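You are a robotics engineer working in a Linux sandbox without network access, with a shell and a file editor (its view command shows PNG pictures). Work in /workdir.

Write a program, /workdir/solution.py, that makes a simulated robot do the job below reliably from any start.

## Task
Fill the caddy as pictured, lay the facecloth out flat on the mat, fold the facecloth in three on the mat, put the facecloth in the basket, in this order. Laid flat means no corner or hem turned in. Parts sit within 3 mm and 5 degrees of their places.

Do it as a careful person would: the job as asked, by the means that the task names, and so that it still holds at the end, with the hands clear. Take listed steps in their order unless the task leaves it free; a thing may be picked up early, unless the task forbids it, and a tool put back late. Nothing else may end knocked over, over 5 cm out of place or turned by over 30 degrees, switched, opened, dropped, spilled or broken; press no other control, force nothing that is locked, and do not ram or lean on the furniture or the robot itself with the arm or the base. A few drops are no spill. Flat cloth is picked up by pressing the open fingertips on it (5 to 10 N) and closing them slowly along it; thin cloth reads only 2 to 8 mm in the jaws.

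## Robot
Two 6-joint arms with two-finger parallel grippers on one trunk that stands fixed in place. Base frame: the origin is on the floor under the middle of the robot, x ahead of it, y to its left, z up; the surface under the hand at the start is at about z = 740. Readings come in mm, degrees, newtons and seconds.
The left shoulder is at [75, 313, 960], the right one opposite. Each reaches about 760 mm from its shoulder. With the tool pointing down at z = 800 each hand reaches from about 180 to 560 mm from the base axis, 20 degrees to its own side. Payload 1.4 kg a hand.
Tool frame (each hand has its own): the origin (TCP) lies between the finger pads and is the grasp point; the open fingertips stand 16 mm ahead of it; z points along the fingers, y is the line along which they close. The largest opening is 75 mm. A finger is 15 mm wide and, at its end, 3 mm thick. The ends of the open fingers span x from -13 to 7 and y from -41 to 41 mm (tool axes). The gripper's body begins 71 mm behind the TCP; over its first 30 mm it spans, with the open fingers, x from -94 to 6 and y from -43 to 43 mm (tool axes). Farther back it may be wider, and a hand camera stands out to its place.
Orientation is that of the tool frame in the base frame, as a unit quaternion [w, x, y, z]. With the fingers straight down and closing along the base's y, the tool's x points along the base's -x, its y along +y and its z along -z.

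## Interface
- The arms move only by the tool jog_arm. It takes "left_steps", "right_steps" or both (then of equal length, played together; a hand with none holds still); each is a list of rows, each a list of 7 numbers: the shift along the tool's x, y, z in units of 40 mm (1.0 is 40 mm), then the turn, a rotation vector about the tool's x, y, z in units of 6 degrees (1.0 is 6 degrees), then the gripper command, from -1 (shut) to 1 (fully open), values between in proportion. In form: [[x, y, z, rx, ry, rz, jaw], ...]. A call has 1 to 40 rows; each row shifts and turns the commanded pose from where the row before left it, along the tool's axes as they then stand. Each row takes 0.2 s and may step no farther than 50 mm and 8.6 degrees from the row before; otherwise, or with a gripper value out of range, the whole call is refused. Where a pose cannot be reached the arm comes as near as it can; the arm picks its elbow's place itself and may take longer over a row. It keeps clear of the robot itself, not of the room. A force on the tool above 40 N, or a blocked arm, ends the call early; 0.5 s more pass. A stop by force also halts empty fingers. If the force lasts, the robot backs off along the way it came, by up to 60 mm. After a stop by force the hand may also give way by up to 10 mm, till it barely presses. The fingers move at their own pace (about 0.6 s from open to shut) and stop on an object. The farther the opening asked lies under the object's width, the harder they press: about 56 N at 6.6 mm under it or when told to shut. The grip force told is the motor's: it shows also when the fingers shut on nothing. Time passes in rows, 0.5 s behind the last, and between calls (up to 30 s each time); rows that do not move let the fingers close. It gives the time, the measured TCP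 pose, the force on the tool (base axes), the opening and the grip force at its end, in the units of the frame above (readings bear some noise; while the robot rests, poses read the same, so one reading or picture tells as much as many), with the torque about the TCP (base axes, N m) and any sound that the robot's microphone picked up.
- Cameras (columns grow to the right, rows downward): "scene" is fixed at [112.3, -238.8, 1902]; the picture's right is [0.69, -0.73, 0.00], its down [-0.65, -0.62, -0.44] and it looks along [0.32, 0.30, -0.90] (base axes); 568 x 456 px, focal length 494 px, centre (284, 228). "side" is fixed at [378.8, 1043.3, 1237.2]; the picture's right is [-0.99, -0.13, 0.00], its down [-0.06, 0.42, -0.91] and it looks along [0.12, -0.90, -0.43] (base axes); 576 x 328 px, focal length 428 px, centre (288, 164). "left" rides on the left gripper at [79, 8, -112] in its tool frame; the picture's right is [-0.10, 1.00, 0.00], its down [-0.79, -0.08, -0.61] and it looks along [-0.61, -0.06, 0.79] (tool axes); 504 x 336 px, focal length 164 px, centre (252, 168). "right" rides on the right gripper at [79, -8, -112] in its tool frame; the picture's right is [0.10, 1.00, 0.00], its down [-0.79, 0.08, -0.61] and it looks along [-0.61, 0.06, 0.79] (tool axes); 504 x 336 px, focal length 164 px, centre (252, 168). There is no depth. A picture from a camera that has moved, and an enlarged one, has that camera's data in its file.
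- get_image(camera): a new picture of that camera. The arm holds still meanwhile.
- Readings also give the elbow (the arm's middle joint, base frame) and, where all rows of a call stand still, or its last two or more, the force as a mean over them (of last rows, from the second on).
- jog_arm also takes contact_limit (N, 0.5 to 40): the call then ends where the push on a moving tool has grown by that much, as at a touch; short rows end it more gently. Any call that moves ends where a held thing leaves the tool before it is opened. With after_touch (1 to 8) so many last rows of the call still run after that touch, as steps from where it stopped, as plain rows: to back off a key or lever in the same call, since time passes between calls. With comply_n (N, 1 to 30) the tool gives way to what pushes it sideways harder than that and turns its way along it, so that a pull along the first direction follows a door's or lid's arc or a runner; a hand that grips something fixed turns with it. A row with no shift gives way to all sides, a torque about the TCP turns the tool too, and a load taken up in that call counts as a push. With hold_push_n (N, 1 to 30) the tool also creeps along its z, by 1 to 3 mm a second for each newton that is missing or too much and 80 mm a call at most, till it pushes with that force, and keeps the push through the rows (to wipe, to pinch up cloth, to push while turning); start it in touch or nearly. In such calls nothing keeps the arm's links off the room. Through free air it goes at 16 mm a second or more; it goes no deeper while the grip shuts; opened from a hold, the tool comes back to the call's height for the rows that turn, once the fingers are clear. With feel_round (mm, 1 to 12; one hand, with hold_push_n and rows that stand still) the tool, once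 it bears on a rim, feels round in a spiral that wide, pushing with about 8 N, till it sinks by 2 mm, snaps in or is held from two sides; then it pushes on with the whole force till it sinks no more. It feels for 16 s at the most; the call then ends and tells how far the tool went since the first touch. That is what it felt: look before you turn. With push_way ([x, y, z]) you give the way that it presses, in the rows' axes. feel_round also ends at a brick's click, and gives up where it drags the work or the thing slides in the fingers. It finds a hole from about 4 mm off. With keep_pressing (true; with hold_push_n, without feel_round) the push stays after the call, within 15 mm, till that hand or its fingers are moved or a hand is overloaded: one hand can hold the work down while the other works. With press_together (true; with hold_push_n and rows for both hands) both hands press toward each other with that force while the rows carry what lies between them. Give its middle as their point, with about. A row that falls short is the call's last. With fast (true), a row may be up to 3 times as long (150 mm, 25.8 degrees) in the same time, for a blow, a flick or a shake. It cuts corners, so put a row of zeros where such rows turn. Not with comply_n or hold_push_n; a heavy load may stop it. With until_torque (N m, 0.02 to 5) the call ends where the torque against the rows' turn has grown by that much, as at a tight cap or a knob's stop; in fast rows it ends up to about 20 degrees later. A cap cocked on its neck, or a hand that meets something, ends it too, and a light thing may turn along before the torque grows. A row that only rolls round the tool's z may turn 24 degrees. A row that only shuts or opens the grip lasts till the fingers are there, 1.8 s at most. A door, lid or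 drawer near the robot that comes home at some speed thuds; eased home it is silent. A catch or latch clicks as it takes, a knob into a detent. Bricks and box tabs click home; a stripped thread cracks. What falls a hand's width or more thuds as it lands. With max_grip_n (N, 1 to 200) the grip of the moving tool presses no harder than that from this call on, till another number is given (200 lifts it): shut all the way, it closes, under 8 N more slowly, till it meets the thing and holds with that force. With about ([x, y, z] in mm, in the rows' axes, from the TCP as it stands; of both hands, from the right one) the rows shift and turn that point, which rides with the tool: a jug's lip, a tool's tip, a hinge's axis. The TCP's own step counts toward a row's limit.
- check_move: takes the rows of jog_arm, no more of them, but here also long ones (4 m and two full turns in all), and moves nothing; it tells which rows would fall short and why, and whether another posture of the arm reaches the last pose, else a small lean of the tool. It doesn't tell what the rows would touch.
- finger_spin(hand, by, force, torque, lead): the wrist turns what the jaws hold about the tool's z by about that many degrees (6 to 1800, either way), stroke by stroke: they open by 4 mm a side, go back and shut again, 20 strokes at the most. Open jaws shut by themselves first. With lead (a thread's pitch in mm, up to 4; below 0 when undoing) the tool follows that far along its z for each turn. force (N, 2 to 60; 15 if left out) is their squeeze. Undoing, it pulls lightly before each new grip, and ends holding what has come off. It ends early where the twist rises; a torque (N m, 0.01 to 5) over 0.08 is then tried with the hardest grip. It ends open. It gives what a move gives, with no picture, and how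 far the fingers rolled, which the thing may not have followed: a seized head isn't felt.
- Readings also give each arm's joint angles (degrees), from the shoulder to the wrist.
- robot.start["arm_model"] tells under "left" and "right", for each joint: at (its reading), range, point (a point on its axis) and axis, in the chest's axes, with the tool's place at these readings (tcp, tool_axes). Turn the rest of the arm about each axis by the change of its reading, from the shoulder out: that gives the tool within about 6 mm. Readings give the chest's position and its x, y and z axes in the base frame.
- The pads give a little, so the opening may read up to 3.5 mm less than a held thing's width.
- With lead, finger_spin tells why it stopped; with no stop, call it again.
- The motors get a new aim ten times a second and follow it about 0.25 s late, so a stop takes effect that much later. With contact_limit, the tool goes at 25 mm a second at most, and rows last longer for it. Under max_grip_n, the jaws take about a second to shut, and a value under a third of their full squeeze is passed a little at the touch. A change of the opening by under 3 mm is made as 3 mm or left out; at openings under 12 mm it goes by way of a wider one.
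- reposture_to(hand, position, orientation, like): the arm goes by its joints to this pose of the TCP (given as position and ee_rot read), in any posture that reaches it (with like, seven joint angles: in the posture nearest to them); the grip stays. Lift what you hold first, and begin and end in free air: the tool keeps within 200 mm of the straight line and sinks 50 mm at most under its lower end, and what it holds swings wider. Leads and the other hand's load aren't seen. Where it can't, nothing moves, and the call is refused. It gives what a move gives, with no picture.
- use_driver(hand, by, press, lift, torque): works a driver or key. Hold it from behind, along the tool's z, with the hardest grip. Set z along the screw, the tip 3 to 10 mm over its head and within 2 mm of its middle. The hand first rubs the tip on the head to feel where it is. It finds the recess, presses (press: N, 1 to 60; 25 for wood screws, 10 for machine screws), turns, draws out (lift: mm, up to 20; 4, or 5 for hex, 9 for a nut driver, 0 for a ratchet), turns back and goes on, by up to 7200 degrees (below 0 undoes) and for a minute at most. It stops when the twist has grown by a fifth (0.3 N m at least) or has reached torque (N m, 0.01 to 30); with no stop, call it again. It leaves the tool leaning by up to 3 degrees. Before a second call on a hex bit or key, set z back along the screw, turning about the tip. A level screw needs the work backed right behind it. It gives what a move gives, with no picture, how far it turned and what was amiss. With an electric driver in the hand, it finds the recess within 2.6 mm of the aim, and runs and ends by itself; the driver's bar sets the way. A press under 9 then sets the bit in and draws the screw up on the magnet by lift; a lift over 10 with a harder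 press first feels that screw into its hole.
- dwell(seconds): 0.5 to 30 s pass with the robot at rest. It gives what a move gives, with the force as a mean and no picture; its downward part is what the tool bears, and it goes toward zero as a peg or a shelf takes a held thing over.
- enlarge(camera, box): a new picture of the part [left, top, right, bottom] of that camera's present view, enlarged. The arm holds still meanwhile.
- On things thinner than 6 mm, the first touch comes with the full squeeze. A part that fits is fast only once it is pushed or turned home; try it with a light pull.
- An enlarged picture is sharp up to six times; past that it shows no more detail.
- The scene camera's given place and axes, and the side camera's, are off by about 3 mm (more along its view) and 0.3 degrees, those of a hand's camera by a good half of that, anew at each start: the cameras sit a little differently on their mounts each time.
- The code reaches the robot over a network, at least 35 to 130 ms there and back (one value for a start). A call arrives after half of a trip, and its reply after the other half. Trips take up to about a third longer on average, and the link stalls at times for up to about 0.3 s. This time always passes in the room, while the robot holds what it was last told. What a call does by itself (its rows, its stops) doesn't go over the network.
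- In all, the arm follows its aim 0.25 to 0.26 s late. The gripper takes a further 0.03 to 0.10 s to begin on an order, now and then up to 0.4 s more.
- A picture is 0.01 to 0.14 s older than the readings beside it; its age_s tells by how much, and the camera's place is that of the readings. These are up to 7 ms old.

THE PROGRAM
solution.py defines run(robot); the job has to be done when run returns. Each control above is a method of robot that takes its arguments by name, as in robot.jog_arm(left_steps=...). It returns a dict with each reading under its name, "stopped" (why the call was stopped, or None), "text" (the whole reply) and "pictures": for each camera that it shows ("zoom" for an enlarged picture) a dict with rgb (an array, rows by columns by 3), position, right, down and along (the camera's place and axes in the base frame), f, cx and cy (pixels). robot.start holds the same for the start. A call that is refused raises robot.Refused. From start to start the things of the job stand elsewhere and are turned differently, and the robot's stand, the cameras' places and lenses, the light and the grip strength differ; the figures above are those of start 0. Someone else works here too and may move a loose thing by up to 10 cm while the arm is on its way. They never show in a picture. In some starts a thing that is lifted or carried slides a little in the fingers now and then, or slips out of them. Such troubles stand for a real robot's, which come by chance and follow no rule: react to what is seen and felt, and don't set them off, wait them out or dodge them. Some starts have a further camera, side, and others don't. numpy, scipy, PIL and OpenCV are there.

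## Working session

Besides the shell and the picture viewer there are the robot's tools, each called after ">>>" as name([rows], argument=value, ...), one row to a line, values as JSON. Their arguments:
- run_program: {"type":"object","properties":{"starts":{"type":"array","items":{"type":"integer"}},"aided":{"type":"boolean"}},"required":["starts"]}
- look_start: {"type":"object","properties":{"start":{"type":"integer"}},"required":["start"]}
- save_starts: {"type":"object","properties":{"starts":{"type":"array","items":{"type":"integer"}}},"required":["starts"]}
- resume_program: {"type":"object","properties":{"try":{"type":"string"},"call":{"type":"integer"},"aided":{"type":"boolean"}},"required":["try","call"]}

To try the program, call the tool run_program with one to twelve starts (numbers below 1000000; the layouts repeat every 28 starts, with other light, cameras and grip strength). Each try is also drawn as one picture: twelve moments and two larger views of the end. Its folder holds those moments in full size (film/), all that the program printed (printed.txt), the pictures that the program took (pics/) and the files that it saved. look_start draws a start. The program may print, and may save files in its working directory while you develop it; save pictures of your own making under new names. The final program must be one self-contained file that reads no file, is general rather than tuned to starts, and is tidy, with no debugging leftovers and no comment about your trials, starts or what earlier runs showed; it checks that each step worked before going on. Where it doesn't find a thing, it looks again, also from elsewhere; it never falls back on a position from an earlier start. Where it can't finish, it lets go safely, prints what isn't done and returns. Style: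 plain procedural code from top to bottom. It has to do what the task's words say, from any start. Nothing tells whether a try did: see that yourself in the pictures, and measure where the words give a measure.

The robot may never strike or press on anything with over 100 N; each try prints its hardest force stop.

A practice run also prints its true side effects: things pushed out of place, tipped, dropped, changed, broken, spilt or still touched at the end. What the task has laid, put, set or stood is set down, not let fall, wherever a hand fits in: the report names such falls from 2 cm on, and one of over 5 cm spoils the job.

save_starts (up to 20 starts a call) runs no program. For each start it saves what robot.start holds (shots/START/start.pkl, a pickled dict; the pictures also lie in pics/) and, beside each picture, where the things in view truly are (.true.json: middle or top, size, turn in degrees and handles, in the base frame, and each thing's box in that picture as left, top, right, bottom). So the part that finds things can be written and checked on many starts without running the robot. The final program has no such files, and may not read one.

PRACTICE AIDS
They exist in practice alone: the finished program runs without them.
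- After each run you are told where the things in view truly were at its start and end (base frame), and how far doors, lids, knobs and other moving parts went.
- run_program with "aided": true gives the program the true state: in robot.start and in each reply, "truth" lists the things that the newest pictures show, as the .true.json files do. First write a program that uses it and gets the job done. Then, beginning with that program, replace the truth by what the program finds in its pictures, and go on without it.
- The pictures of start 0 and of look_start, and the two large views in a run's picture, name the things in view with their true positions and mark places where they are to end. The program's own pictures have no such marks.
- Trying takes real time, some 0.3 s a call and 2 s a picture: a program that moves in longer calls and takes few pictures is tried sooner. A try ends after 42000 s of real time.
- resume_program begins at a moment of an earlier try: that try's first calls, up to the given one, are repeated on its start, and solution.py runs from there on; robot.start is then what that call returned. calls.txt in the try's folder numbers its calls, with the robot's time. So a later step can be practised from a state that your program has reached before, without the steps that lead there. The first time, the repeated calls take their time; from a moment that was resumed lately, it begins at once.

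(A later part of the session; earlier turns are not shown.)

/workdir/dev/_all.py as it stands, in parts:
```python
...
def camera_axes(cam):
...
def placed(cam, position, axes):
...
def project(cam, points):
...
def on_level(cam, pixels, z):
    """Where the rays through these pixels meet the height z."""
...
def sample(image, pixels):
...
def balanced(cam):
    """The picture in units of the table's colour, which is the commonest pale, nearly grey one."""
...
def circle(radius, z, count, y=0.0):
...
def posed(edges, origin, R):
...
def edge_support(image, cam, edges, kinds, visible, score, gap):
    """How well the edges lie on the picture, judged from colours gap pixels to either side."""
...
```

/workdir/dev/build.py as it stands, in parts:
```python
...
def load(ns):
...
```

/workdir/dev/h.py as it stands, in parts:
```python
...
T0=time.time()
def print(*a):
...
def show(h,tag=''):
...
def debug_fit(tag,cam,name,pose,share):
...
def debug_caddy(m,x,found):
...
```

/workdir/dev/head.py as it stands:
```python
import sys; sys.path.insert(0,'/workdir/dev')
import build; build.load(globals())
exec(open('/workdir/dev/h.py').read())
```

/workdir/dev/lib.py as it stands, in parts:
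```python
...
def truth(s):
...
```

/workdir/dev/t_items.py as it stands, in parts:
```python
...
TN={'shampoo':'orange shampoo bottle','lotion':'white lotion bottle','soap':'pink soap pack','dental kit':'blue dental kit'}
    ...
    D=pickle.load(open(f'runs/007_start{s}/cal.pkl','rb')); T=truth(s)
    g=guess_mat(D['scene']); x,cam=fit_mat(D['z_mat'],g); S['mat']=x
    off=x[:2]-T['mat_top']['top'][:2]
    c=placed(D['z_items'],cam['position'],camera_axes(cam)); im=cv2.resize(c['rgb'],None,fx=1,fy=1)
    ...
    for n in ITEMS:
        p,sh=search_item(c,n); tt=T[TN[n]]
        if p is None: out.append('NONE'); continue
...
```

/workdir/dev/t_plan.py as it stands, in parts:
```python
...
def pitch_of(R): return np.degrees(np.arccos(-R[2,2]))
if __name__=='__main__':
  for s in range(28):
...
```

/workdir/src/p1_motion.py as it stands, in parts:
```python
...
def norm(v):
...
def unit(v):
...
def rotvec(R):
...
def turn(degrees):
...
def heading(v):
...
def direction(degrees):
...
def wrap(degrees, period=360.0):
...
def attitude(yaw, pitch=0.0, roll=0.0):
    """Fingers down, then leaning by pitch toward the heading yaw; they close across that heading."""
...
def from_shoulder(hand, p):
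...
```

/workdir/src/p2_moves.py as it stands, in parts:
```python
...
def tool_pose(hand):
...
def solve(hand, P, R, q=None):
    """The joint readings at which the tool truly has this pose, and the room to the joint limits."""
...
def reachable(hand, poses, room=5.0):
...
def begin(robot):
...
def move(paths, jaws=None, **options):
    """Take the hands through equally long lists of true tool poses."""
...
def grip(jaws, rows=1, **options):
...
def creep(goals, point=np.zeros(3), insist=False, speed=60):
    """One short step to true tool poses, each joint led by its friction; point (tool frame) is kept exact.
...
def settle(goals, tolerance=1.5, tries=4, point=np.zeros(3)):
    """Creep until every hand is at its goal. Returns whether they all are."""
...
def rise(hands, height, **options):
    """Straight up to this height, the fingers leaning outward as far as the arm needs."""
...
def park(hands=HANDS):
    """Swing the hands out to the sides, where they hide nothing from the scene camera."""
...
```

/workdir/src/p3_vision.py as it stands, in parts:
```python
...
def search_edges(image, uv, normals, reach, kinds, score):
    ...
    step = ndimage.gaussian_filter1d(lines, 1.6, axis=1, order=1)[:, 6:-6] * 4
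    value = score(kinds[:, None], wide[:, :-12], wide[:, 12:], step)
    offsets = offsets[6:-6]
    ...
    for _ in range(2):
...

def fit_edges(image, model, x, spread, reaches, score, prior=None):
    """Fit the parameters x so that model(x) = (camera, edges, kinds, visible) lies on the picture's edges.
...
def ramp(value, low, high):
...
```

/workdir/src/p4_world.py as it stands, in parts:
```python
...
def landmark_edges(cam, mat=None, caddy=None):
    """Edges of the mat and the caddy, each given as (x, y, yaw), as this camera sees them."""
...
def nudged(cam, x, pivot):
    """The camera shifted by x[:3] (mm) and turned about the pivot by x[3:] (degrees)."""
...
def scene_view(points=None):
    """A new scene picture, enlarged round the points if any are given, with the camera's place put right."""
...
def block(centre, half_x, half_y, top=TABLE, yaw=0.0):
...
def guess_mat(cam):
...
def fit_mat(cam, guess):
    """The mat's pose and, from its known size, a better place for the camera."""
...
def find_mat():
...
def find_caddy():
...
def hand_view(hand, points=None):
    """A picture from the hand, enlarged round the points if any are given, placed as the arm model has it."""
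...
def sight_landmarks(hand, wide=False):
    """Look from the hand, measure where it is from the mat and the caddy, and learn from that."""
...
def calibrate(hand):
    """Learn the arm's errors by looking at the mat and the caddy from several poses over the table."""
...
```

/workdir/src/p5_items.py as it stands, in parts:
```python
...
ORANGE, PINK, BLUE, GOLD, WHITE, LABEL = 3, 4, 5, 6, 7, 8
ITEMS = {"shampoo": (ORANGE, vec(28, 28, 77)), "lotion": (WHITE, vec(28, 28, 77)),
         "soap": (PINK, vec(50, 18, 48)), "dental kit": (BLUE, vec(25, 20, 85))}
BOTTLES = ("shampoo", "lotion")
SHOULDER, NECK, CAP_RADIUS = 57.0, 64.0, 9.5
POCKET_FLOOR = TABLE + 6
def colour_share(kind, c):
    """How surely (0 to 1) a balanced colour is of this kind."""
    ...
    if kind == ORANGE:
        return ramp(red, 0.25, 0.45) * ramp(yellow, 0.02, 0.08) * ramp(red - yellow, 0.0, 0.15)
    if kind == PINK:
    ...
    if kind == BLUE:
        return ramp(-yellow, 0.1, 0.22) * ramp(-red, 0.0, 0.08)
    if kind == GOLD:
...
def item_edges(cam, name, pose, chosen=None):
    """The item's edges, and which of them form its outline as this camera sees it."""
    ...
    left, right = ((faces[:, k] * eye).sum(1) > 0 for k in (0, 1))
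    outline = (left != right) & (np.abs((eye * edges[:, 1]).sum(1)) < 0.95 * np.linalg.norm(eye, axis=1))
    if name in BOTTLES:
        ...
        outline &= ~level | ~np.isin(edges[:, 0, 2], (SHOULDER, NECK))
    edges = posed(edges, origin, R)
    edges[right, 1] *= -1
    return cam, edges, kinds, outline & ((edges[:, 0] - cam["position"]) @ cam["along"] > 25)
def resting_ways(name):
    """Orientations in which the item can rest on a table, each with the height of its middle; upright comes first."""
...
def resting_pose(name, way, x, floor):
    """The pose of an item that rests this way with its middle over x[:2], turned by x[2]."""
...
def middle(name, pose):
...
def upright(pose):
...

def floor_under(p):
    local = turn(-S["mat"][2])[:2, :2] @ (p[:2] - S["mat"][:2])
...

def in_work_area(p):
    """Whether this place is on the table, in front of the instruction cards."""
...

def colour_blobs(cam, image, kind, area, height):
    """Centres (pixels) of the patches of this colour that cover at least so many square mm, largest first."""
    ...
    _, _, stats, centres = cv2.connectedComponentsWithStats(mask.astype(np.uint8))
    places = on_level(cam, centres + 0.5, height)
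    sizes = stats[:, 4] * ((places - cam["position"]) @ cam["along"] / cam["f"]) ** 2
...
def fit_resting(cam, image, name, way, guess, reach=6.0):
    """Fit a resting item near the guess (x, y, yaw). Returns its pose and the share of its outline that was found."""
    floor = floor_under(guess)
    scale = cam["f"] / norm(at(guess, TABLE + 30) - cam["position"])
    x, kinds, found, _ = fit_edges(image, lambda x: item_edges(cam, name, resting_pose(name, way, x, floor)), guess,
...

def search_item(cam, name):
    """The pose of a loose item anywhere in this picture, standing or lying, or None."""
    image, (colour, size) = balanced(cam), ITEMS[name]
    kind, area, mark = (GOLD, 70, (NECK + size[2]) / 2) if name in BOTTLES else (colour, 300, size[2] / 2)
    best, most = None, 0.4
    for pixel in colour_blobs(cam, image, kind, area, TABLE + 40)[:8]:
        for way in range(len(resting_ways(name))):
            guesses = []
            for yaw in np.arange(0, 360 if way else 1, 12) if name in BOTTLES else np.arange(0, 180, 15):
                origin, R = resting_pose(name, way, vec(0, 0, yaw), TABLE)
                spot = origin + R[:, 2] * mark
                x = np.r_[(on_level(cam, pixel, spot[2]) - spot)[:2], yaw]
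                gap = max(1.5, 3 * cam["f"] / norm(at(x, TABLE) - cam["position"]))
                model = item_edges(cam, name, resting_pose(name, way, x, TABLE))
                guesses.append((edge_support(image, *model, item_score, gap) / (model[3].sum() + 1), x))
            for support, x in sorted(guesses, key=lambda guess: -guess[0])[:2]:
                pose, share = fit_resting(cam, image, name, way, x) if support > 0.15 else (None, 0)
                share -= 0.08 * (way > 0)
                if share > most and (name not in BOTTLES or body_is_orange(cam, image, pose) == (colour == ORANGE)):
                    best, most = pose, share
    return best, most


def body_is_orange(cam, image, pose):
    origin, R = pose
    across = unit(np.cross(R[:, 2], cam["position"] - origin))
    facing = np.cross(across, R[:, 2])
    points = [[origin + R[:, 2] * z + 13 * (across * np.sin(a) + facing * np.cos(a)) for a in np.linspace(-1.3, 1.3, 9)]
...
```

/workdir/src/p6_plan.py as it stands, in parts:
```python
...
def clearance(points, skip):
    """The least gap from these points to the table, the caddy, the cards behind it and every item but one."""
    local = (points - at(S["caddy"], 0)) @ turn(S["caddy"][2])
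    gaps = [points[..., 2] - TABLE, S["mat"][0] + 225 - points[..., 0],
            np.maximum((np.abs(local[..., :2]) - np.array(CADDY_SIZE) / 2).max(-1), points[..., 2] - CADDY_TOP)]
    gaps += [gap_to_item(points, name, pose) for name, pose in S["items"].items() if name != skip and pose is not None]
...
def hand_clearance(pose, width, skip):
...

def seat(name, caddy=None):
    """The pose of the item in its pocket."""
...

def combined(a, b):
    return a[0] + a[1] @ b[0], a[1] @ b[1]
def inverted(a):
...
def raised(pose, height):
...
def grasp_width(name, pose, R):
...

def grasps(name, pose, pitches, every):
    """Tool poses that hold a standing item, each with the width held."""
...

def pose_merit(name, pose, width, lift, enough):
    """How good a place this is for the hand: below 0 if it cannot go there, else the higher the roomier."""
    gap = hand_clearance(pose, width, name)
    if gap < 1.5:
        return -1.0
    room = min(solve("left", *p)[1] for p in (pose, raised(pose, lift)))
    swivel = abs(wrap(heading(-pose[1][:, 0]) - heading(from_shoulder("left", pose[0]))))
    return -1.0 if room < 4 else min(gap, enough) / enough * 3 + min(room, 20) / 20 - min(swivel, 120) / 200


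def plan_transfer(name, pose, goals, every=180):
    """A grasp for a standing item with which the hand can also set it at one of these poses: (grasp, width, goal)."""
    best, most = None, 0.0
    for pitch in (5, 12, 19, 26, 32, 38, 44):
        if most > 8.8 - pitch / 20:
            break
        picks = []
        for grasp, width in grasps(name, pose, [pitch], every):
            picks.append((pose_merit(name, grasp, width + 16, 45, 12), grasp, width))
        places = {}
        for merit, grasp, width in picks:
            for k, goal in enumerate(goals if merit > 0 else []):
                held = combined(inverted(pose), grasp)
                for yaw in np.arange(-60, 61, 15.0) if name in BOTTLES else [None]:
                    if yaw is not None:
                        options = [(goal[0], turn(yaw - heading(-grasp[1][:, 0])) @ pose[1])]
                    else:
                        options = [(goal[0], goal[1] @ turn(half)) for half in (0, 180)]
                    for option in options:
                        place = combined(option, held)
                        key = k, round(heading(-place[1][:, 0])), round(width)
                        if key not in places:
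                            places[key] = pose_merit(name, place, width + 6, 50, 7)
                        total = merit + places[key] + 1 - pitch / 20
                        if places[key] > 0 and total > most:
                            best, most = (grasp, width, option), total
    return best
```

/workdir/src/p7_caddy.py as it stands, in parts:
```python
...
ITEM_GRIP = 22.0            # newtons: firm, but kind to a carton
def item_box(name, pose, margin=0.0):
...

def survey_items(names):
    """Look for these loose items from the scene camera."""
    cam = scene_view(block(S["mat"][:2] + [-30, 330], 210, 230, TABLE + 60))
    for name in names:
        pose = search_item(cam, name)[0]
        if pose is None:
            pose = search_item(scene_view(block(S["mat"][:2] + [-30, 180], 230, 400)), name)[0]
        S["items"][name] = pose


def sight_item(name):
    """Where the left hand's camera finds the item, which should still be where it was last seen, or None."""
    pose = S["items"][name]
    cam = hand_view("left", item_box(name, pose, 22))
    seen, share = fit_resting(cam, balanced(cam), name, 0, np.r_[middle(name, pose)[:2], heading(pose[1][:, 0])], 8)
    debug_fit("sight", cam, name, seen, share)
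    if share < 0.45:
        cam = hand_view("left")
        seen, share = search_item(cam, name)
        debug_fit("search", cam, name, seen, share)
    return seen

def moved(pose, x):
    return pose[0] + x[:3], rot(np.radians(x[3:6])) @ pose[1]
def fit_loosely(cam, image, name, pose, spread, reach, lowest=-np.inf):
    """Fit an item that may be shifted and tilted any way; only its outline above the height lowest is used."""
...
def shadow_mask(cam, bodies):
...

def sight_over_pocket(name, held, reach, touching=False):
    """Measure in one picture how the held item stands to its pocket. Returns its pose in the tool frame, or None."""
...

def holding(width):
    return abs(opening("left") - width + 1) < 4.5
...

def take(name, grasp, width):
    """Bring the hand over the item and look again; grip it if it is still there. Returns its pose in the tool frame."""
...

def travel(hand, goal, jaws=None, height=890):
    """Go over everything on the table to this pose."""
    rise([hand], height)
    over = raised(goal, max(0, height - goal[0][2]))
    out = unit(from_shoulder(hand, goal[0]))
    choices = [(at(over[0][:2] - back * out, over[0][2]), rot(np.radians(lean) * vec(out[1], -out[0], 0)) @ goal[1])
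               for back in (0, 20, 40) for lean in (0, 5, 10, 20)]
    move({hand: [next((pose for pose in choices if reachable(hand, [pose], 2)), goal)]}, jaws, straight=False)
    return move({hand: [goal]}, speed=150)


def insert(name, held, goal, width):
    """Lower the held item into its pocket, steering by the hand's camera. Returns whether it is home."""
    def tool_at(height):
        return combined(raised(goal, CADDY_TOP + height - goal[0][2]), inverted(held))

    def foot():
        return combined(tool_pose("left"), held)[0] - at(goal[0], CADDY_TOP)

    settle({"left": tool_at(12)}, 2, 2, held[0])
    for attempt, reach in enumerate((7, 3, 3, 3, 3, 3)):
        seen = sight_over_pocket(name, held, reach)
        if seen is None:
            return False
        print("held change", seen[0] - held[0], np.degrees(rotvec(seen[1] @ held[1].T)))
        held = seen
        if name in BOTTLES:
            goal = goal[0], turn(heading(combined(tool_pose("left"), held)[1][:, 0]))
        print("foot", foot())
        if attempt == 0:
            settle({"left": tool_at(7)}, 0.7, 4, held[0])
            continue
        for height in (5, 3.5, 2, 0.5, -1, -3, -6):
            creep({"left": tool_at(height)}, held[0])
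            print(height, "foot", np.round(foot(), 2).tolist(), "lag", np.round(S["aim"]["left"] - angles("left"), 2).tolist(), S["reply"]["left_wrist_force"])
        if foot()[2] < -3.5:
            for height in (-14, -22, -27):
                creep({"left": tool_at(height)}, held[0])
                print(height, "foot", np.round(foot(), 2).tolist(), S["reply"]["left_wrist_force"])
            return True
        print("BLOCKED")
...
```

```bash
cd /workdir; python3 - <<'E'
f='src/p3_vision.py'; s=open(f).read()
old=s[s.index("    value = score(kinds[:, None], wide[:, :-12]"):s.index("def fit_edges(")]
new='''    size, offsets = np.linalg.norm(step, axis=-1), offsets[7:-7]
    a, b, c = size[:, :-2], size[:, 1:-1], size[:, 2:]
    value = np.clip(score(kinds[:, None], wide[:, :-12], wide[:, 12:], step)[:, 1:-1], 0, None) * (b >= a) * (b >= c)
    best = np.arange(len(uv)), (np.sqrt(value) * (1 - 0.4 * (offsets / (reach + 1)) ** 2)).argmax(1)
    shift = np.clip(0.25 * (a - c) / np.minimum(a - 2 * b + c, -1e-6), -0.25, 0.25)
    return offsets[best[1]] + shift[best], value[best]


'''
s=s.replace(old,new)
open(f,'w').write(s)
f='src/p5_items.py'; s=open(f).read()
s=s.replace("if support > 0.15 else","if support > 0.08 else").replace("best, most = None, 0.4\n","best, most = None, 0.35\n")
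s=s.replace("return ramp(red, 0.25, 0.45) * ramp(yellow, 0.02, 0.08) * ramp(red - yellow, 0.0, 0.15)","return ramp(red, 0.12, 0.3) * ramp(yellow, 0.0, 0.04) * ramp(red - yellow, 0.0, 0.1)")
s=s.replace("return ramp(-yellow, 0.1, 0.22) * ramp(-red, 0.0, 0.08)","return ramp(-yellow, 0.05, 0.15) * ramp(-red, 0.0, 0.05)")
open(f,'w').write(s)
E
python3 dev/t_items.py; python3 dev/t_scene.py | cut -c1-150
```

```text
1 [-0.9  0.6]   0.78 | [-1.3  0.4]   0.94 | [-1.1  0.5] -1.4  0.90 | [-1.1  0.5] 0.7  1.00 1.2
2 [0.1 1.3]   0.83 | [-0.  1.]   0.85 | [-0.2  2. ] -0.5  0.99 | [-0.4  1.3] -1.6  1.00 0.5
4 [0.9 0.8]   0.82 | [1.5 1.1]   0.86 | [0.5 2.1] -0.5  0.94 | [1.2 1.2] -3.3  0.98 1.0
6 [1.4 3. ]   0.61 | [0.8 0.9]   0.96 | [0.  1.9] -0.1  0.95 | [-0.6  1.5] -1.7  1.00 0.5
8 NONE | [0.7 1. ]   0.84 | [0.7 0.8] 0.5  0.84 | [0.7 1.1] -0.6  0.55 0.5
9 [-1.3  0.3]   0.68 | [-0.8  0.1]   0.78 | [-1.   0.7] 0.7  1.00 | [-0.7 -0.3] 1.0  0.95 0.5
11 [-1.3  0.9]   0.82 | [-2.2 -0.1]   0.91 | [-2.2  1. ] 1.2  0.93 | [-1.5 -0.5] 0.2  0.83 0.5
14 [0.6 2. ]   0.64 | [-0.7  1. ]   0.94 | [-1.  1.] -0.6  0.77 | [-0.2  1. ] 0.6  0.91 0.5
26 [-1.6  0.7]   0.67 | [-1.   0.4]   0.91 | [-1.3  0.1] 1.3  0.93 | [-0.2  0.6] 0.1  0.98 1.4
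27 [0.  2.4]   0.72 | [-1.6 -0.1]   0.85 | [-1.3  0.7] 0.6  0.81 | [-1.5  0.2] -0.5  0.88 0.5
1 [5. 5. 0.] [5.  3.  0.1] [5.  2.5 0. ] [4.9 3.9 0.2] rel [ 80.3 300.7] 0.08339484255352293 [0.  0.  0.5] 0.5
2 [-10.   5.   0.] [-6.   4.9 -0.1] [-5.  5.  0.] [-5.5  5.5 -0.1] rel [ 79.9 300.7] 0.025507061794019056 [-0.   0.  -0.4] 0.6
4 [5. 5. 0.] [-0.9  2.3 -0.3] [2.5 2.5 0. ] [ 0.6  2.7 -0.3] rel [ 79.9 300.8] 0.008332311569053286 [0.  0.  6.4] 0.5
6 [-10.   0.   0.] [-3.3 -1.2 -0. ] [-5.  0.  0.] [-2.7  0.1  0. ] rel [ 80.4 301.3] 0.04694304014331537 [-0.   0.   2.8] 0.6
8 [ 5. -5.  0.] [ 5.7 -5.6 -0.2] [ 7.5 -5.   0. ] [ 6.8 -5.4 -0.2] rel [ 79.8 300.5] 0.08884319808977104 [-0.   0.   2.3] 0.5
9 [5. 5. 0.] [2.8 3.9 0.1] [2.5 5.  0. ] [2.4 4.6 0.2] rel [ 80.1 300.6] 0.06013002093373142 [ 0.  0. -0.] 0.5
11 [0. 5. 0.] [6.6 3.5 0.3] [5. 5. 0.] [5.3 4.5 0.4] rel [ 80.2 300.6] 0.0740141036444324 [-0.   0.   1.3] 0.5
14 [ 0. -5.  0.] [ 1.6 -6.4  0.1] [ 0. -5.  0.] [ 1.5 -5.6  0.1] rel [ 80.3 300.7] 0.061590580046407745 [-0.   0.   3.6] 0.5
26 [0. 5. 0.] [-2.7  2.9  0.1] [-2.5  2.5  0. ] [-2.9  3.3  0.1] rel [ 80.2 300.4] 0.017626077913704977 [0.  0.  6.4] 0.5
27 [ 5. 10.  0.] [3.6 7.3 0.2] [2.5 7.5 0. ] [3.1 8.2 0.2] rel [ 80.6 300.6] 0.03750648909674764 [0.  0.  2.9] 0.5
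```

```bash
cd /workdir; python3 - <<'E'
f='src/p5_items.py'; s=open(f).read()
old=s[s.index("def search_item("):s.index("def body_is_orange(")]
new='''def search_item(cam, name):
    """The pose of a loose item anywhere in this picture, standing or lying, or None."""
    image, (colour, size) = balanced(cam), ITEMS[name]
    marks = [(GOLD, 50, 70.0)] * (name in BOTTLES) + [(colour, 200, size[2] * 0.55)] * (colour != WHITE)
    best, most = None, 0.4
    for pixel, mark in [(pixel, mark) for kind, area, mark in marks for pixel in colour_blobs(cam, image, kind, area)[:8]]:
        for way in range(len(resting_ways(name))):
            guesses = []
            for yaw in np.arange(0, 360 if way else 1, 12) if name in BOTTLES else np.arange(0, 180, 15):
                origin, R = resting_pose(name, way, vec(0, 0, yaw), floor_under(on_level(cam, pixel, TABLE + 40)))
                spot = origin + R[:, 2] * mark
                x = np.r_[(on_level(cam, pixel, spot[2]) - spot)[:2], yaw]
                gap = max(1.5, 3 * cam["f"] / norm(at(x, TABLE) - cam["position"]))
                model = item_edges(cam, name, (origin + at(x, 0), R))
                guesses.append((edge_support(image, *model, item_score, gap) / (model[3].sum() + 1), x))
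            for support, x in sorted(guesses, key=lambda guess: -guess[0])[:2]:
                pose, share = fit_resting(cam, image, name, way, x) if support > 0.08 else (None, 0)
                share -= 0.08 * (way > 0)
                if share > most and (name not in BOTTLES or body_is_orange(cam, image, pose) == (colour == ORANGE)):
                    best, most = pose, share
    debug_fit("search", cam, name, best, most)
    return best


'''
s=s.replace(old,new)
s=s.replace("def colour_blobs(cam, image, kind, area, height):","def colour_blobs(cam, image, kind, area):").replace("centres + 0.5, height)","centres + 0.5, TABLE + 40)")
old=s[s.index("def floor_under("):s.index("def in_work_area(")]
new='''def beyond(points, place, size):
    """How far the points lie outside a rectangle of this size at place (x, y, yaw); below 0 inside."""
    local = (np.asarray(points)[..., :2] - place[:2]) @ turn(place[2])[:2, :2]
    return (np.abs(local) - np.array(size) / 2).max(-1)


def floor_under(p):
    if beyond(p, S["caddy"], CADDY_SIZE) < -4:
        return CADDY_TOP
    return MAT_TOP if beyond(p, S["mat"], MAT_SIZE) < 0 else TABLE


'''
s=s.replace(old,new)
s=s.replace("""    floor = floor_under(guess)
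""","""    floor = floor_under(guess)
""")
open(f,'w').write(s)

f='src/p6_plan.py'; s=open(f).read()
s=s.replace("""    local = (points - at(S["caddy"], 0)) @ turn(S["caddy"][2])
""","").replace("np.maximum((np.abs(local[..., :2]) - np.array(CADDY_SIZE) / 2).max(-1), points[..., 2] - CADDY_TOP)]","np.maximum(beyond(points, S[\"caddy\"], CADDY_SIZE), points[..., 2] - CADDY_TOP)]")
old=s[s.index("def seat("):s.index("def combined(")]
s=s.replace(old,'''def seat(name):
    """The pose of the item in its pocket."""
    R = turn(S["caddy"][2])
    return at(S["caddy"], POCKET_FLOOR) + R[:, 1] * POCKETS[name][0], R


''')
old=s[s.index("def pose_merit("):]
new='''def pose_merit(name, pose, width, lift, enough):
    """How good a place this is for the hand: below 0 if it cannot go there, else the higher the roomier."""
    gap = hand_clearance(pose, width, name)
    if gap < min(2.0, enough / 4):
        return -1.0
    room = min(solve("left", *p)[1] for p in (pose, raised(pose, lift)))
    swivel = abs(wrap(heading(-pose[1][:, 0]) - heading(from_shoulder("left", pose[0]))))
    return -1.0 if room < 5 else 1 + min(gap, enough) / enough * 3 + min(room, 10) / 10 - min(swivel, 120) / 120


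def plan_transfer(name, pose, goals, every=180):
    """A grasp for a standing item with which the hand can also set it at one of these poses: (grasp, width, goal)."""
    best, most = None, 0.0
    for pitch in (5, 12, 19, 26, 32, 38, 44):
        if most > 9.6 - pitch / 25:
            break
        places = {}
        for grasp, width in grasps(name, pose, pitch, every):
            merit = pose_merit(name, grasp, width + 16, 45, 10)
            held = combined(inverted(pose), grasp)
            for k, goal in enumerate(goals if merit > 0 else []):
                if name in BOTTLES:
                    spins = [goal[1] @ turn(yaw - heading(-grasp[1][:, 0])) @ pose[1] for yaw in (0, 10, -10, 45, 60, -60)]
                else:
                    spins = [goal[1], goal[1] @ turn(180)]
                for R in spins:
                    place = combined((goal[0], R), held)
                    key = k, round(heading(-place[1][:, 0])), round(width)
                    if key not in places:
                        places[key] = pose_merit(name, place, width + 4, 50, 2.4)
                    if places[key] > 0 and merit + places[key] - pitch / 25 > most:
                        best, most = (grasp, width, (goal[0], R)), merit + places[key] - pitch / 25
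    return best


def free_spots(name):
    """Upright poses on clear parts of the table and the mat that the left hand reaches easily, roomiest first."""
    spots = []
    for x in np.arange(S["mat"][0] - 130, min(S["mat"][0] + 20, 500), 35):
        for y in S["mat"][1] + vec(90, 130, 220, 260, 300, 340, 380):
            around = np.array([at(vec(x, y) + 45 * direction(a) + [-15, 0], TABLE + 22) for a in range(0, 360, 30)] + [vec(x, y, TABLE + 22)])
            if clearance(around, name) > 12:
                spots.append((clearance(around + UP * 25, name), (vec(x, y, floor_under(vec(x, y))), turn(S["caddy"][2]))))
    return [pose for _, pose in sorted(spots, key=lambda spot: -spot[0])[:6]]
'''
s=s.replace(old,new)
old=s[s.index("def grasps("):s.index("def pose_merit(")]
new='''def grasps(name, pose, pitch, every):
    """Tool poses that hold a standing item, each with the width held."""
    yaws = np.arange(-120, 121, 15.0) if name in BOTTLES else heading(pose[1][:, 0]) + np.arange(0, 360, every)
    height = {"soap": 39, "dental kit": 58}.get(name, 44)
    for yaw in yaws:
        R = attitude(yaw, pitch)
        yield (pose[0] + UP * height - R @ vec(-4, 0, 7), R), grasp_width(name, pose, R)


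'''
s=s.replace(old,new)
open(f,'w').write(s)

f='src/p7_caddy.py'; s=open(f).read()
old=s[s.index("def survey_items("):s.index("def moved(")]
new='''def survey_items(names):
    """Look for these loose items from the scene camera: beside the caddy first, then farther round."""
    names = list(names)
    for centre, half_x, half_y in (([-30, 330], 210, 230), ([-30, 40], 210, 230)):
        if names:
            cam = scene_view(block(S["mat"][:2] + centre, half_x, half_y, TABLE + 60))
            S["items"].update({name: search_item(cam, name) for name in names})
            names = [name for name in names if S["items"][name] is None]


def sight_item(name):
    """Where the left hand's camera finds the item, looking first where it was last seen, or None."""
    pose = S["items"][name]
    cam = hand_view("left", item_box(name, pose, 16))
    seen, share = fit_resting(cam, balanced(cam), name, 0, np.r_[middle(name, pose)[:2], heading(pose[1][:, 0])], 9)
    debug_fit("sight", cam, name, seen, share)
    return seen if share > 0.5 else search_item(hand_view("left"), name)


'''
s=s.replace(old,new)
old=s[s.index("def sight_over_pocket("):s.index("def holding(")]
new='''def sight_at_pocket(name, pose, spread, reach, lowest=-np.inf):
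    """Measure in one picture how an item near this pose stands to its pocket. Returns its pose, or None.

    The pose is given as if the caddy stood just where it is believed to, so that the arm's errors drop out.
    """
    pivot = at(seat(name)[0], CADDY_TOP)
    cam = hand_view("left", np.r_[item_box(name, pose, 8), block(pivot, 40, 60, CADDY_TOP, S["caddy"][2])])
    image, scale = balanced(cam), cam["f"] / norm(pivot - cam["position"])
    last = S.get("offset", np.zeros(6))
    view = nudged(cam, last, pivot)
    pose, share = fit_loosely(view, image, name, pose, spread, reach, lowest)
    debug_fit("held", view, name, pose, share)
    others = [hull for other, p in S["items"].items() if other != name and p is not None for hull in item_hull(other, p)]
    mask = shadow_mask(view, item_hull(name, pose) + others)

    def model(x):
        shifted, edges, kinds, visible = landmark_edges(nudged(view, x, pivot), caddy=S["caddy"])
        return shifted, edges, kinds, visible & (sample(mask, project(shifted, edges[None, :, 0]))[0] < 0.5)

    fits = [fit_edges(image, model, np.zeros(6), [4, 4, 3, 0.4, 0.4, 1.5], np.geomspace(r * scale, 2.5, 6), landmark_score)
            for r in (3, 9)]
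    x, kinds, found, _ = max(fits, key=lambda fit: fit[2].sum())
    debug_caddy(model(x), x, found)
    if share < 0.3 or found.sum() < max(25, 0.3 * len(found)):
        return None
    S["offset"] = last + x
    Q = rot(np.radians(x[3:]))
    return pivot + x[:3] + Q @ (pose[0] - pivot), Q @ pose[1]


'''
s=s.replace(old,new)
old=s[s.index("def take("):]
new='''def travel(hand, goal, jaws=None, height=890):
    """Go over everything on the table to this pose."""
    rise([hand], height)
    over = raised(goal, max(0, height - goal[0][2]))
    out = unit(from_shoulder(hand, goal[0]))
    choices = [(at(over[0][:2] - back * out, over[0][2]), rot(np.radians(lean) * vec(out[1], -out[0], 0)) @ goal[1])
               for back in (0, 20, 40) for lean in (0, 5, 10, 20)]
    move({hand: [next((pose for pose in choices if reachable(hand, [pose], 2)), goal)]}, jaws, straight=False)
    return move({hand: [goal]}, speed=150, still=1)


def take(name, grasp, width):
    """Bring the hand over the item and look again; grip it if it is still there. Returns its pose in the tool frame."""
    expected = S["items"][name]
    hover = raised(grasp, expected[0][2] + ITEMS[name][1][2] + 30 - grasp[0][2])
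    travel("left", hover, {"left": width + 16})
    sight_landmarks("left")
    seen = S["items"][name] = sight_item(name)
    if seen is None or not upright(seen) or norm(seen[0] - expected[0]) > 12:
        return None
    if name in BOTTLES:
        seen = S["items"][name] = seen[0], expected[1]
    grasp = combined(seen, combined(inverted(expected), grasp))
    settle({"left": (at(grasp[0], hover[0][2]), grasp[1])}, 2.5, 3)
    creep({"left": raised(grasp, 10)})
    settle({"left": grasp}, 1.8, 3)
    show("left", "at grasp")
    held = combined(inverted(tool_pose("left")), seen)
    grip({"left": 0}, max_grip_n=ITEM_GRIP)
    show("left", "gripped")
    held[0][1] = 0
    return held if holding(width) else None


def carry(name, held, goal, width):
    """Carry the held item, no higher than need be, to above the goal. Returns whether it is still held."""
    start = combined(tool_pose("left"), held)
    height = carry_height(name, held, start, goal, width)
    way = [(at(pose[0], TABLE + height), pose[1]) for pose in (start, goal)]
    print("carry", height, move({"left": [combined(pose, inverted(held)) for pose in way]}, speed=120))
    return holding(width)


def insert(name, held, goal, width):
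    """Lean the held item, set its low edge into the pocket, draw it to the wall, right it and lower it home."""
    size, square = ITEMS[name][1], name not in BOTTLES
    rim = at(goal[0], CADDY_TOP)
    ahead = at(direction(heading(-combined(goal, inverted(held))[1][:, 0])), 0)
    aside = np.cross(UP, ahead)
    lean = np.radians(4.0 * square * ahead - (5.0 if name == "soap" else 7.5) * aside)
    dip = size[0] / 2 * abs(lean @ aside) + size[1] / 2 * abs(lean @ ahead)

    def tool_at(forward, left, depth, share=1.0):
        Q = rot(share * lean)
        return combined((rim + forward * ahead + left * square * aside - depth * Q[:, 2], Q @ goal[1]), inverted(held))

    def step(*where, **options):
        creep({"left": tool_at(*where)}, held[0], **options)
        foot = combined(tool_pose("left"), held)[0] - rim
        print("step", where, np.round([foot @ ahead, foot @ aside, -foot[2]], 1), S["reply"]["left_wrist_force"])
        return -foot[2]

    S.pop("offset", None)
    settle({"left": tool_at(2.5, 2, -dip - 13)}, 3, 2, held[0])
    for attempt in range(5):
        tool = tool_pose("left")
        seen = sight_at_pocket(name, combined(tool, held), [5, 3, 6, 3, 5, 3], 8) if holding(width) else None
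        if seen is None:
            return False
        print("held change", combined(inverted(tool), seen)[0] - held[0], np.degrees(rotvec(combined(inverted(tool), seen)[1] @ held[1].T)))
        held = combined(inverted(tool), seen)
        if not square:
            spin = heading(ahead) - heading(-(tool[1] @ seen[1].T @ goal[1])[:, 0])
            goal = goal[0], turn(spin) @ goal[1]
        settle({"left": tool_at(2.5, 2, -dip - 4)}, 1.3, 4, held[0])
        step(2.5, 2, 4)
        step(-1, -1, 5)
        step(-5, -4, 7)
        depth = step(-2, -2, 13, 0.6)
        for forward, left in ((3, 4), (-4, 4), (3, -4), (-4, -4)) if depth < 6 else []:
            depth = max(depth, step(forward, left, 9, 0.8)) if depth < 6 else depth
        if depth >= 6 and holding(width):
            step(0, 0, 17, 0.2)
            for _ in range(3):
                if step(0, 0, 27, 0.0, insist=True) > 20.5:
                    return True
            return combined(tool_pose("left"), held)[0][2] < CADDY_TOP - 12
        print("BLOCKED")
        creep({"left": raised(tool_pose("left"), 14)})
    return False


def let_go(width):
    """Open the left hand just enough and draw it straight up."""
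    P, R = tool_pose("left")
    grip({"left": width + 5})
    creep({"left": (P + UP * 12, R)})
    creep({"left": (P + UP * 35, R)})


def set_down(name, held, goal, width):
    """Stand the held item at this pose on the table."""
    if carry(name, held, goal, width):
        tool = combined(goal, inverted(held))
        settle({"left": raised(tool, 8)}, 3, 2)
        creep({"left": raised(tool, -3)})
        creep({"left": raised(tool, -7)})
        let_go(width)


def seated(name):
    """Whether the left hand's camera sees the item standing in its pocket."""
    seen = sight_at_pocket(name, seat(name), [2, 2, 6, 3, 3, 3], 6, CADDY_TOP + 2)
    print("seated", None if seen is None else (seen[0] - seat(name)[0], np.degrees(rotvec(seen[1]))))
    return seen is not None and norm(seen[0] - seat(name)[0]) < 5 and seen[1][2, 2] > 0.99


def fill(name):
    """Put one item into its pocket, starting over whenever a step fails. Returns whether it is seen there."""
    for _ in range(8):
        if S["items"][name] is None:
            park(["left"])
            survey_items([name])
        pose = S["items"][name]
        if pose is None or not upright(pose):
            print("LOST", name, pose)
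            return False
        plan = plan_transfer(name, pose, [seat(name)])
        direct = plan is not None
        plan = plan or plan_transfer(name, pose, free_spots(name), 90)
        if plan is None:
            return False
        grasp, width, goal = plan
        print("plan", name, direct, heading(-grasp[1][:, 0]), np.degrees(np.arccos(-grasp[1][2, 2])), heading(-combined(goal, combined(inverted(pose), grasp))[1][:, 0]))
        held = take(name, grasp, width)
        if held is None:
            print("not taken")
            grip({"left": width + 16})
            continue
        if direct and carry(name, held, goal, width) and insert(name, held, goal, width):
            let_go(width)
            S["items"][name] = seat(name)
            if seated(name):
                return True
        elif holding(width):
            print("SET DOWN")
            set_down(name, held, goal if not direct else (free_spots(name)[0][0], goal[1]), width)
        S["items"][name] = None
    return False
'''
s=s.replace(old,new)
open(f,'w').write(s)
f='dev/t_items.py'; s=open(f).read()
s=s.replace("S['mat']=x\n","S['mat']=x; S['caddy']=x+[80,300,0]\n").replace("p,sh=search_item(c,n);","p=search_item(c,n); sh=S['sh'];").replace("if __name__","def debug_fit(tag,cam,name,pose,share): S['sh']=share\nimport t_cal; t_cal.debug_fit=debug_fit\nif __name__")
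open(f,'w').write(s)
E
python3 dev/t_items.py | cut -c1-120; python3 dev/t_plan.py | cut -c1-140
cat dev/head.py - > solution.py <<'E'
def run(robot):
    begin(robot); S['items']={}
    park(); find_mat(); find_caddy(); survey_items(ITEMS)
    print(S['mat'],S['caddy'],{n:p and p[0] for n,p in S['items'].items()})
    print('cal',calibrate('left'))
    for name in ITEMS:
        print('RESULT',name,fill(name))
    rise(['left'],880)
    print('end',S['reply']['clock'],time.time()-T0)
E
```

```text
1 [-0.9  0.6]   0.79 | [-1.3  0.4]   0.94 | [-1.1  0.5] -1.4  0.89 | [-1.1  0.5] 0.7  1.00 1.3
2 [0.1 1.2]   0.85 | [-0.  1.]   0.85 | [-0.2  2. ] -0.5  0.99 | [-0.4  1.3] -1.6  1.00 1.0
4 [0.9 0.8]   0.82 | [1.5 1.1]   0.86 | [0.5 2.1] -0.5  0.94 | [1.2 1.2] -3.3  0.98 1.2
6 [0.7 1.1]   0.64 | [0.8 0.9]   0.96 | [0.  1.9] -0.1  0.95 | [-0.6  1.5] -1.7  1.00 0.6
8 NONE | [0.7 1. ]   0.84 | [0.7 0.8] 0.5  0.84 | [0.7 1.1] -0.5  0.53 0.6
9 [-1.3  0.3]   0.69 | [-0.8  0.1]   0.78 | [-1.   0.7] 0.5  0.99 | [-0.7 -0.3] 1.0  0.95 0.8
11 [-1.4  0.9]   0.82 | [-2.1 -0.1]   0.93 | [-2.2  1. ] 1.2  0.93 | [-1.5 -0.5] 0.2  0.83 0.7
14 [0.6 2. ]   0.63 | [-0.7  1. ]   0.96 | [-1.  1.] -0.6  0.77 | [-0.2  1. ] 0.0  0.90 0.6
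26 [-1.5  0.8]   0.70 | [-0.9  0.4]   0.91 | [-1.3  0.1] 1.3  0.93 | [-0.2  0.6] 0.1  0.98 1.6
27 [0.1 2.4]   0.72 | [-1.6 -0.1]   0.85 | [-1.3  0.7] 0.5  0.81 | [-1.5  0.2] -0.5  0.88 0.6
0 550 y  15> 10 p12 c 33,11 | y  45>  0 p12 c 33, 2 | y  -1> -0 p 5 c 16, 3 | y  15>  0 p12 c 47,13 0.6
1 650 y  -0>  0 p32 c 16, 9 | y  15>  0 p32 c 31, 2 | y -99>  0 p32 c 26, 4 | y -31> -0 p32 c 45,13 1.7
2 550 y -15>  0 p 5 c 19,12 | y  -0> -0 p 5 c 19, 2 | y  -8> -0 p12 c 28, 3 | y  -8> -0 p12 c 47,13 0.4
3 550 y -15> -0 p 5 c 29,12 | y -15>  0 p 5 c 22, 2 | y  92> -0 p12 c 27, 3 | y  38> -0 p12 c 47,13 0.4
4 500 y -15> 10 p 5 c 29,12 | y  -0> -0 p 5 c 11, 2 | y  65> -0 p 5 c 29, 3 | y -15> -0 p 5 c 33,13 0.3
5 650 y -15>  0 p32 c 15, 9 | y -15>  0 p32 c 31, 2 | y  56> -0 p32 c 26, 4 | y  19>  0 p32 c 45,13 1.7
6 550 y  15> 10 p12 c 24,11 | y -15>  0 p 5 c 29, 2 | y -51> -0 p12 c 28, 3 | y  19> -0 p12 c 47,13 0.5
7 600 y  15> 10 p26 c 31, 9 | y  15>  0 p19 c 16, 2 | y -77> -0 p19 c 21, 4 | y  27> -0 p19 c 46,13 1.2
8 550 y -15> 10 p12 c 33,11 | y  -0> -0 p 5 c 25, 2 | y  -3> -0 p 5 c 19, 3 | y -15> -0 p12 c 47,13 0.4
9 550 y  15> 10 p12 c 11,11 | y  15> -0 p12 c 20, 2 | y   6>  0 p12 c 28, 3 | y -18> -0 p12 c 47,13 0.6
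10 600 y -15> 10 p19 c 12,10 | y  15>  0 p19 c 32, 2 | y -44> -0 p44 c 21, 3 | y  -4>  0 p19 c 46,13 1.0
11 600 y  15> 10 p26 c 16, 9 | y  30>  0 p19 c 32, 2 | y  -3> -0 p19 c 27, 4 | y   1>  0 p19 c 46,13 1.1
12 550 y  15> 10 p12 c 20,11 | y  15> -0 p12 c 33, 2 | y -19> -0 p12 c 28, 3 | y  -5> -0 p12 c 47,13 0.6
13 600 y  30> 10 p19 c 11,10 | y -15> -0 p19 c 32, 2 | y -31>  0 p19 c 27, 4 | y -18> -0 p19 c 46,13 1.0
14 550 y  -0>  0 p 5 c 34,12 | y  15> -0 p 5 c 29, 2 | y -96> -0 p12 c 28, 3 | y   1> -0 p12 c 41,13 0.3
15 550 y  30> 10 p12 c 33,11 | y  -0> -0 p 5 c 30, 2 | y  78> -0 p12 c 28, 3 | y   6>  0 p12 c 47,13 0.7
16 550 y  -0> 10 p12 c 24,11 | y  15> -0 p 5 c 16, 2 | y  21> -0 p 5 c 16, 3 | y  12> -0 p12 c 47,13 0.5
17 550 y  15> 10 p12 c 33,11 | y  45> -0 p12 c 33, 2 | y  25> -0 p12 c 28, 3 | y  29>  0 p12 c 47,13 0.7
18 550 y -15> 10 p12 c 33,11 | y  -0> -0 p 5 c 28, 2 | y  44> -0 p 5 c 29, 3 | y -27> -0 p12 c 39,13 0.4
19 650 y  -0> 10 p32 c 30, 9 | y  30> -0 p32 c  9, 2 | NONE [518. 272.]119 | y -23> -0 p32 c 45,13 1.4
20 600 y  -0> 10 p26 c 11, 9 | y  30> -0 p19 c 31, 2 | y -43> -0 p19 c 14, 4 | y  30> -0 p19 c 46,13 1.2
21 650 y  30> -0 p32 c 15, 9 | y  -0>  0 p32 c 18, 2 | NONE [559. 196.]178 | y -17>  0 p32 c 45,13 1.6
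22 600 y  -0> -0 p19 c 20,10 | y -15>  0 p19 c 13, 2 | y  21>  0 p19 c 27, 4 | y   6>  0 p26 c 24,13 1.0
23 550 y  15> 10 p12 c 33,11 | y  -0>  0 p 5 c 23, 2 | y -63> -0 p12 c 28, 3 | y -18> -0 p12 c 47,13 0.4
24 650 y -15> 10 p32 c 10, 9 | y  15> -0 p32 c 31, 2 | y -74> -0 p32 c 26, 4 | y  19>  0 p32 c 45,13 1.6
25 600 y  -0> 10 p26 c 11, 9 | y  15> 10 p26 c 11, 1 | y  64>  0 p26 c 26, 4 | y  19>  0 p19 c 46,13 1.2
26 550 y  -0> -0 p 5 c 29,12 | y -15>  0 p 5 c 20, 2 | y  -1> -0 p12 c 28, 3 | y  35> -0 p12 c 25,13 0.3
27 550 y  -0> 10 p19 c 10,10 | y  -0> -0 p12 c 29, 2 | y   2>  0 p12 c 28, 3 | y -22> -0 p12 c 47,13 0.6
```

```bash
cd /workdir; python3 - <<'E'
f='src/p5_items.py'; s=open(f).read()
old=s[s.index("def body_is_orange("):]
new='''def body_is_orange(cam, image, pose):
    points = np.array([circle(12, z, 16)[:, 0] for z in range(6, 62, 5)]) @ pose[1].T + pose[0]
    return colour_share(ORANGE, sample(image, project(cam, points))).mean() > 0.15
'''
s=s.replace(old,new)
open(f,'w').write(s)
E
python3 dev/t_items.py | cut -c1-120 | sed -n 4,6p;  python3 - <<'E'
import sys; sys.path.insert(0,'/workdir/dev')
from t_items import *
s=8;n='shampoo'
D=pickle.load(open(f'runs/007_start{s}/cal.pkl','rb')); T=truth(s)
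g=guess_mat(D['scene']); x,cam=fit_mat(D['z_mat'],g); S['mat']=x; S['caddy']=x+[80,300,0]
c=placed(D['z_items'],cam['position'],camera_axes(cam)); img=balanced(c)
print(T[TN[n]]['centre'],x,[on_level(c,p,810) for p in colour_blobs(c,img,GOLD,50)],[on_level(c,p,780) for p in colour_blobs(c,img,ORANGE,200)])
E
```

```text
6 [0.7 1.1]   0.64 | [0.8 0.9]   0.96 | [0.  1.9] -0.1  0.95 | [-0.6  1.5] -1.7  1.00 0.7
8 NONE | [0.7 1. ]   0.84 | [0.7 0.8] 0.5  0.84 | [0.7 1.1] -0.5  0.53 0.6
9 [-1.3  0.3]   0.69 | [-0.8  0.1]   0.78 | [-1.   0.7] 0.5  0.99 | [-0.7 -0.3] 1.0  0.95 0.8
[326.0, 220.0, 778.0] [475.7   4.4  -0.2] [array([451.6, 253.7, 810. ]), array([334.6, 214.9, 810. ])] [array([335.6, 217.6, 780. ])]
```

```bash
cd /workdir; python3 - <<'E'
f='src/p5_items.py'; s=open(f).read()
old=s[s.index("    outline = (left != right)"):s.index("    edges = posed(edges, origin, R)\n    edges[right")]
new='''    eye /= np.linalg.norm(eye, axis=1, keepdims=True)
    outline = (left != right) & (np.abs((eye * edges[:, 1]).sum(1)) < 0.95)
    if name in BOTTLES:
        outline &= ~np.isin(edges[:, 0, 2], (SHOULDER, NECK)) | (eye[:, 2] > 0.9)
'''
s=s.replace(old,new)
open(f,'w').write(s)
E
python3 dev/t_items.py | cut -c1-120
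```

```text
1 [-0.6  0.9]   0.69 | [-1.3  0.4]   0.94 | [-1.1  0.5] -1.4  0.89 | [-1.1  0.5] 0.7  1.00 1.5
2 [-0.1  1.6]   0.75 | [-0.  1.]   0.85 | [-0.2  2. ] -0.5  0.99 | [-0.4  1.3] -1.6  1.00 1.1
4 [0.8 0.8]   0.65 | [1.1 1.4]   0.79 | [0.5 2.1] -0.5  0.94 | [1.2 1.2] -3.3  0.98 1.2
6 [0.7 1.1]   0.64 | [1.1 1.3]   0.95 | [0.  1.9] -0.1  0.95 | [-0.6  1.5] -1.7  1.00 0.7
8 NONE | [0.8 1. ]   0.68 | [0.7 0.8] 0.5  0.84 | [0.7 1.1] -0.5  0.53 0.7
9 [-1.3  0.5]   0.56 | [-0.9  0.2]   0.64 | [-1.   0.7] 0.5  0.99 | [-0.7 -0.3] 1.0  0.95 0.8
11 [-1.1  1.1]   0.75 | [-1.8  0.2]   0.86 | [-2.2  1. ] 1.2  0.93 | [-1.5 -0.5] 0.2  0.83 0.7
14 [1.2 1.3]   0.58 | [-0.6  0.9]   0.72 | [-1.  1.] -0.6  0.77 | [-0.2  1. ] 0.0  0.90 0.7
26 [-1.5  0.7]   0.62 | [-1.   0.3]   0.71 | [-1.3  0.1] 1.3  0.93 | [-0.2  0.6] 0.1  0.98 1.8
27 [-0.9  0.6]   0.55 | [-1.4 -0.1]   0.65 | [-1.3  0.7] 0.5  0.81 | [-1.5  0.2] -0.5  0.88 0.7
```

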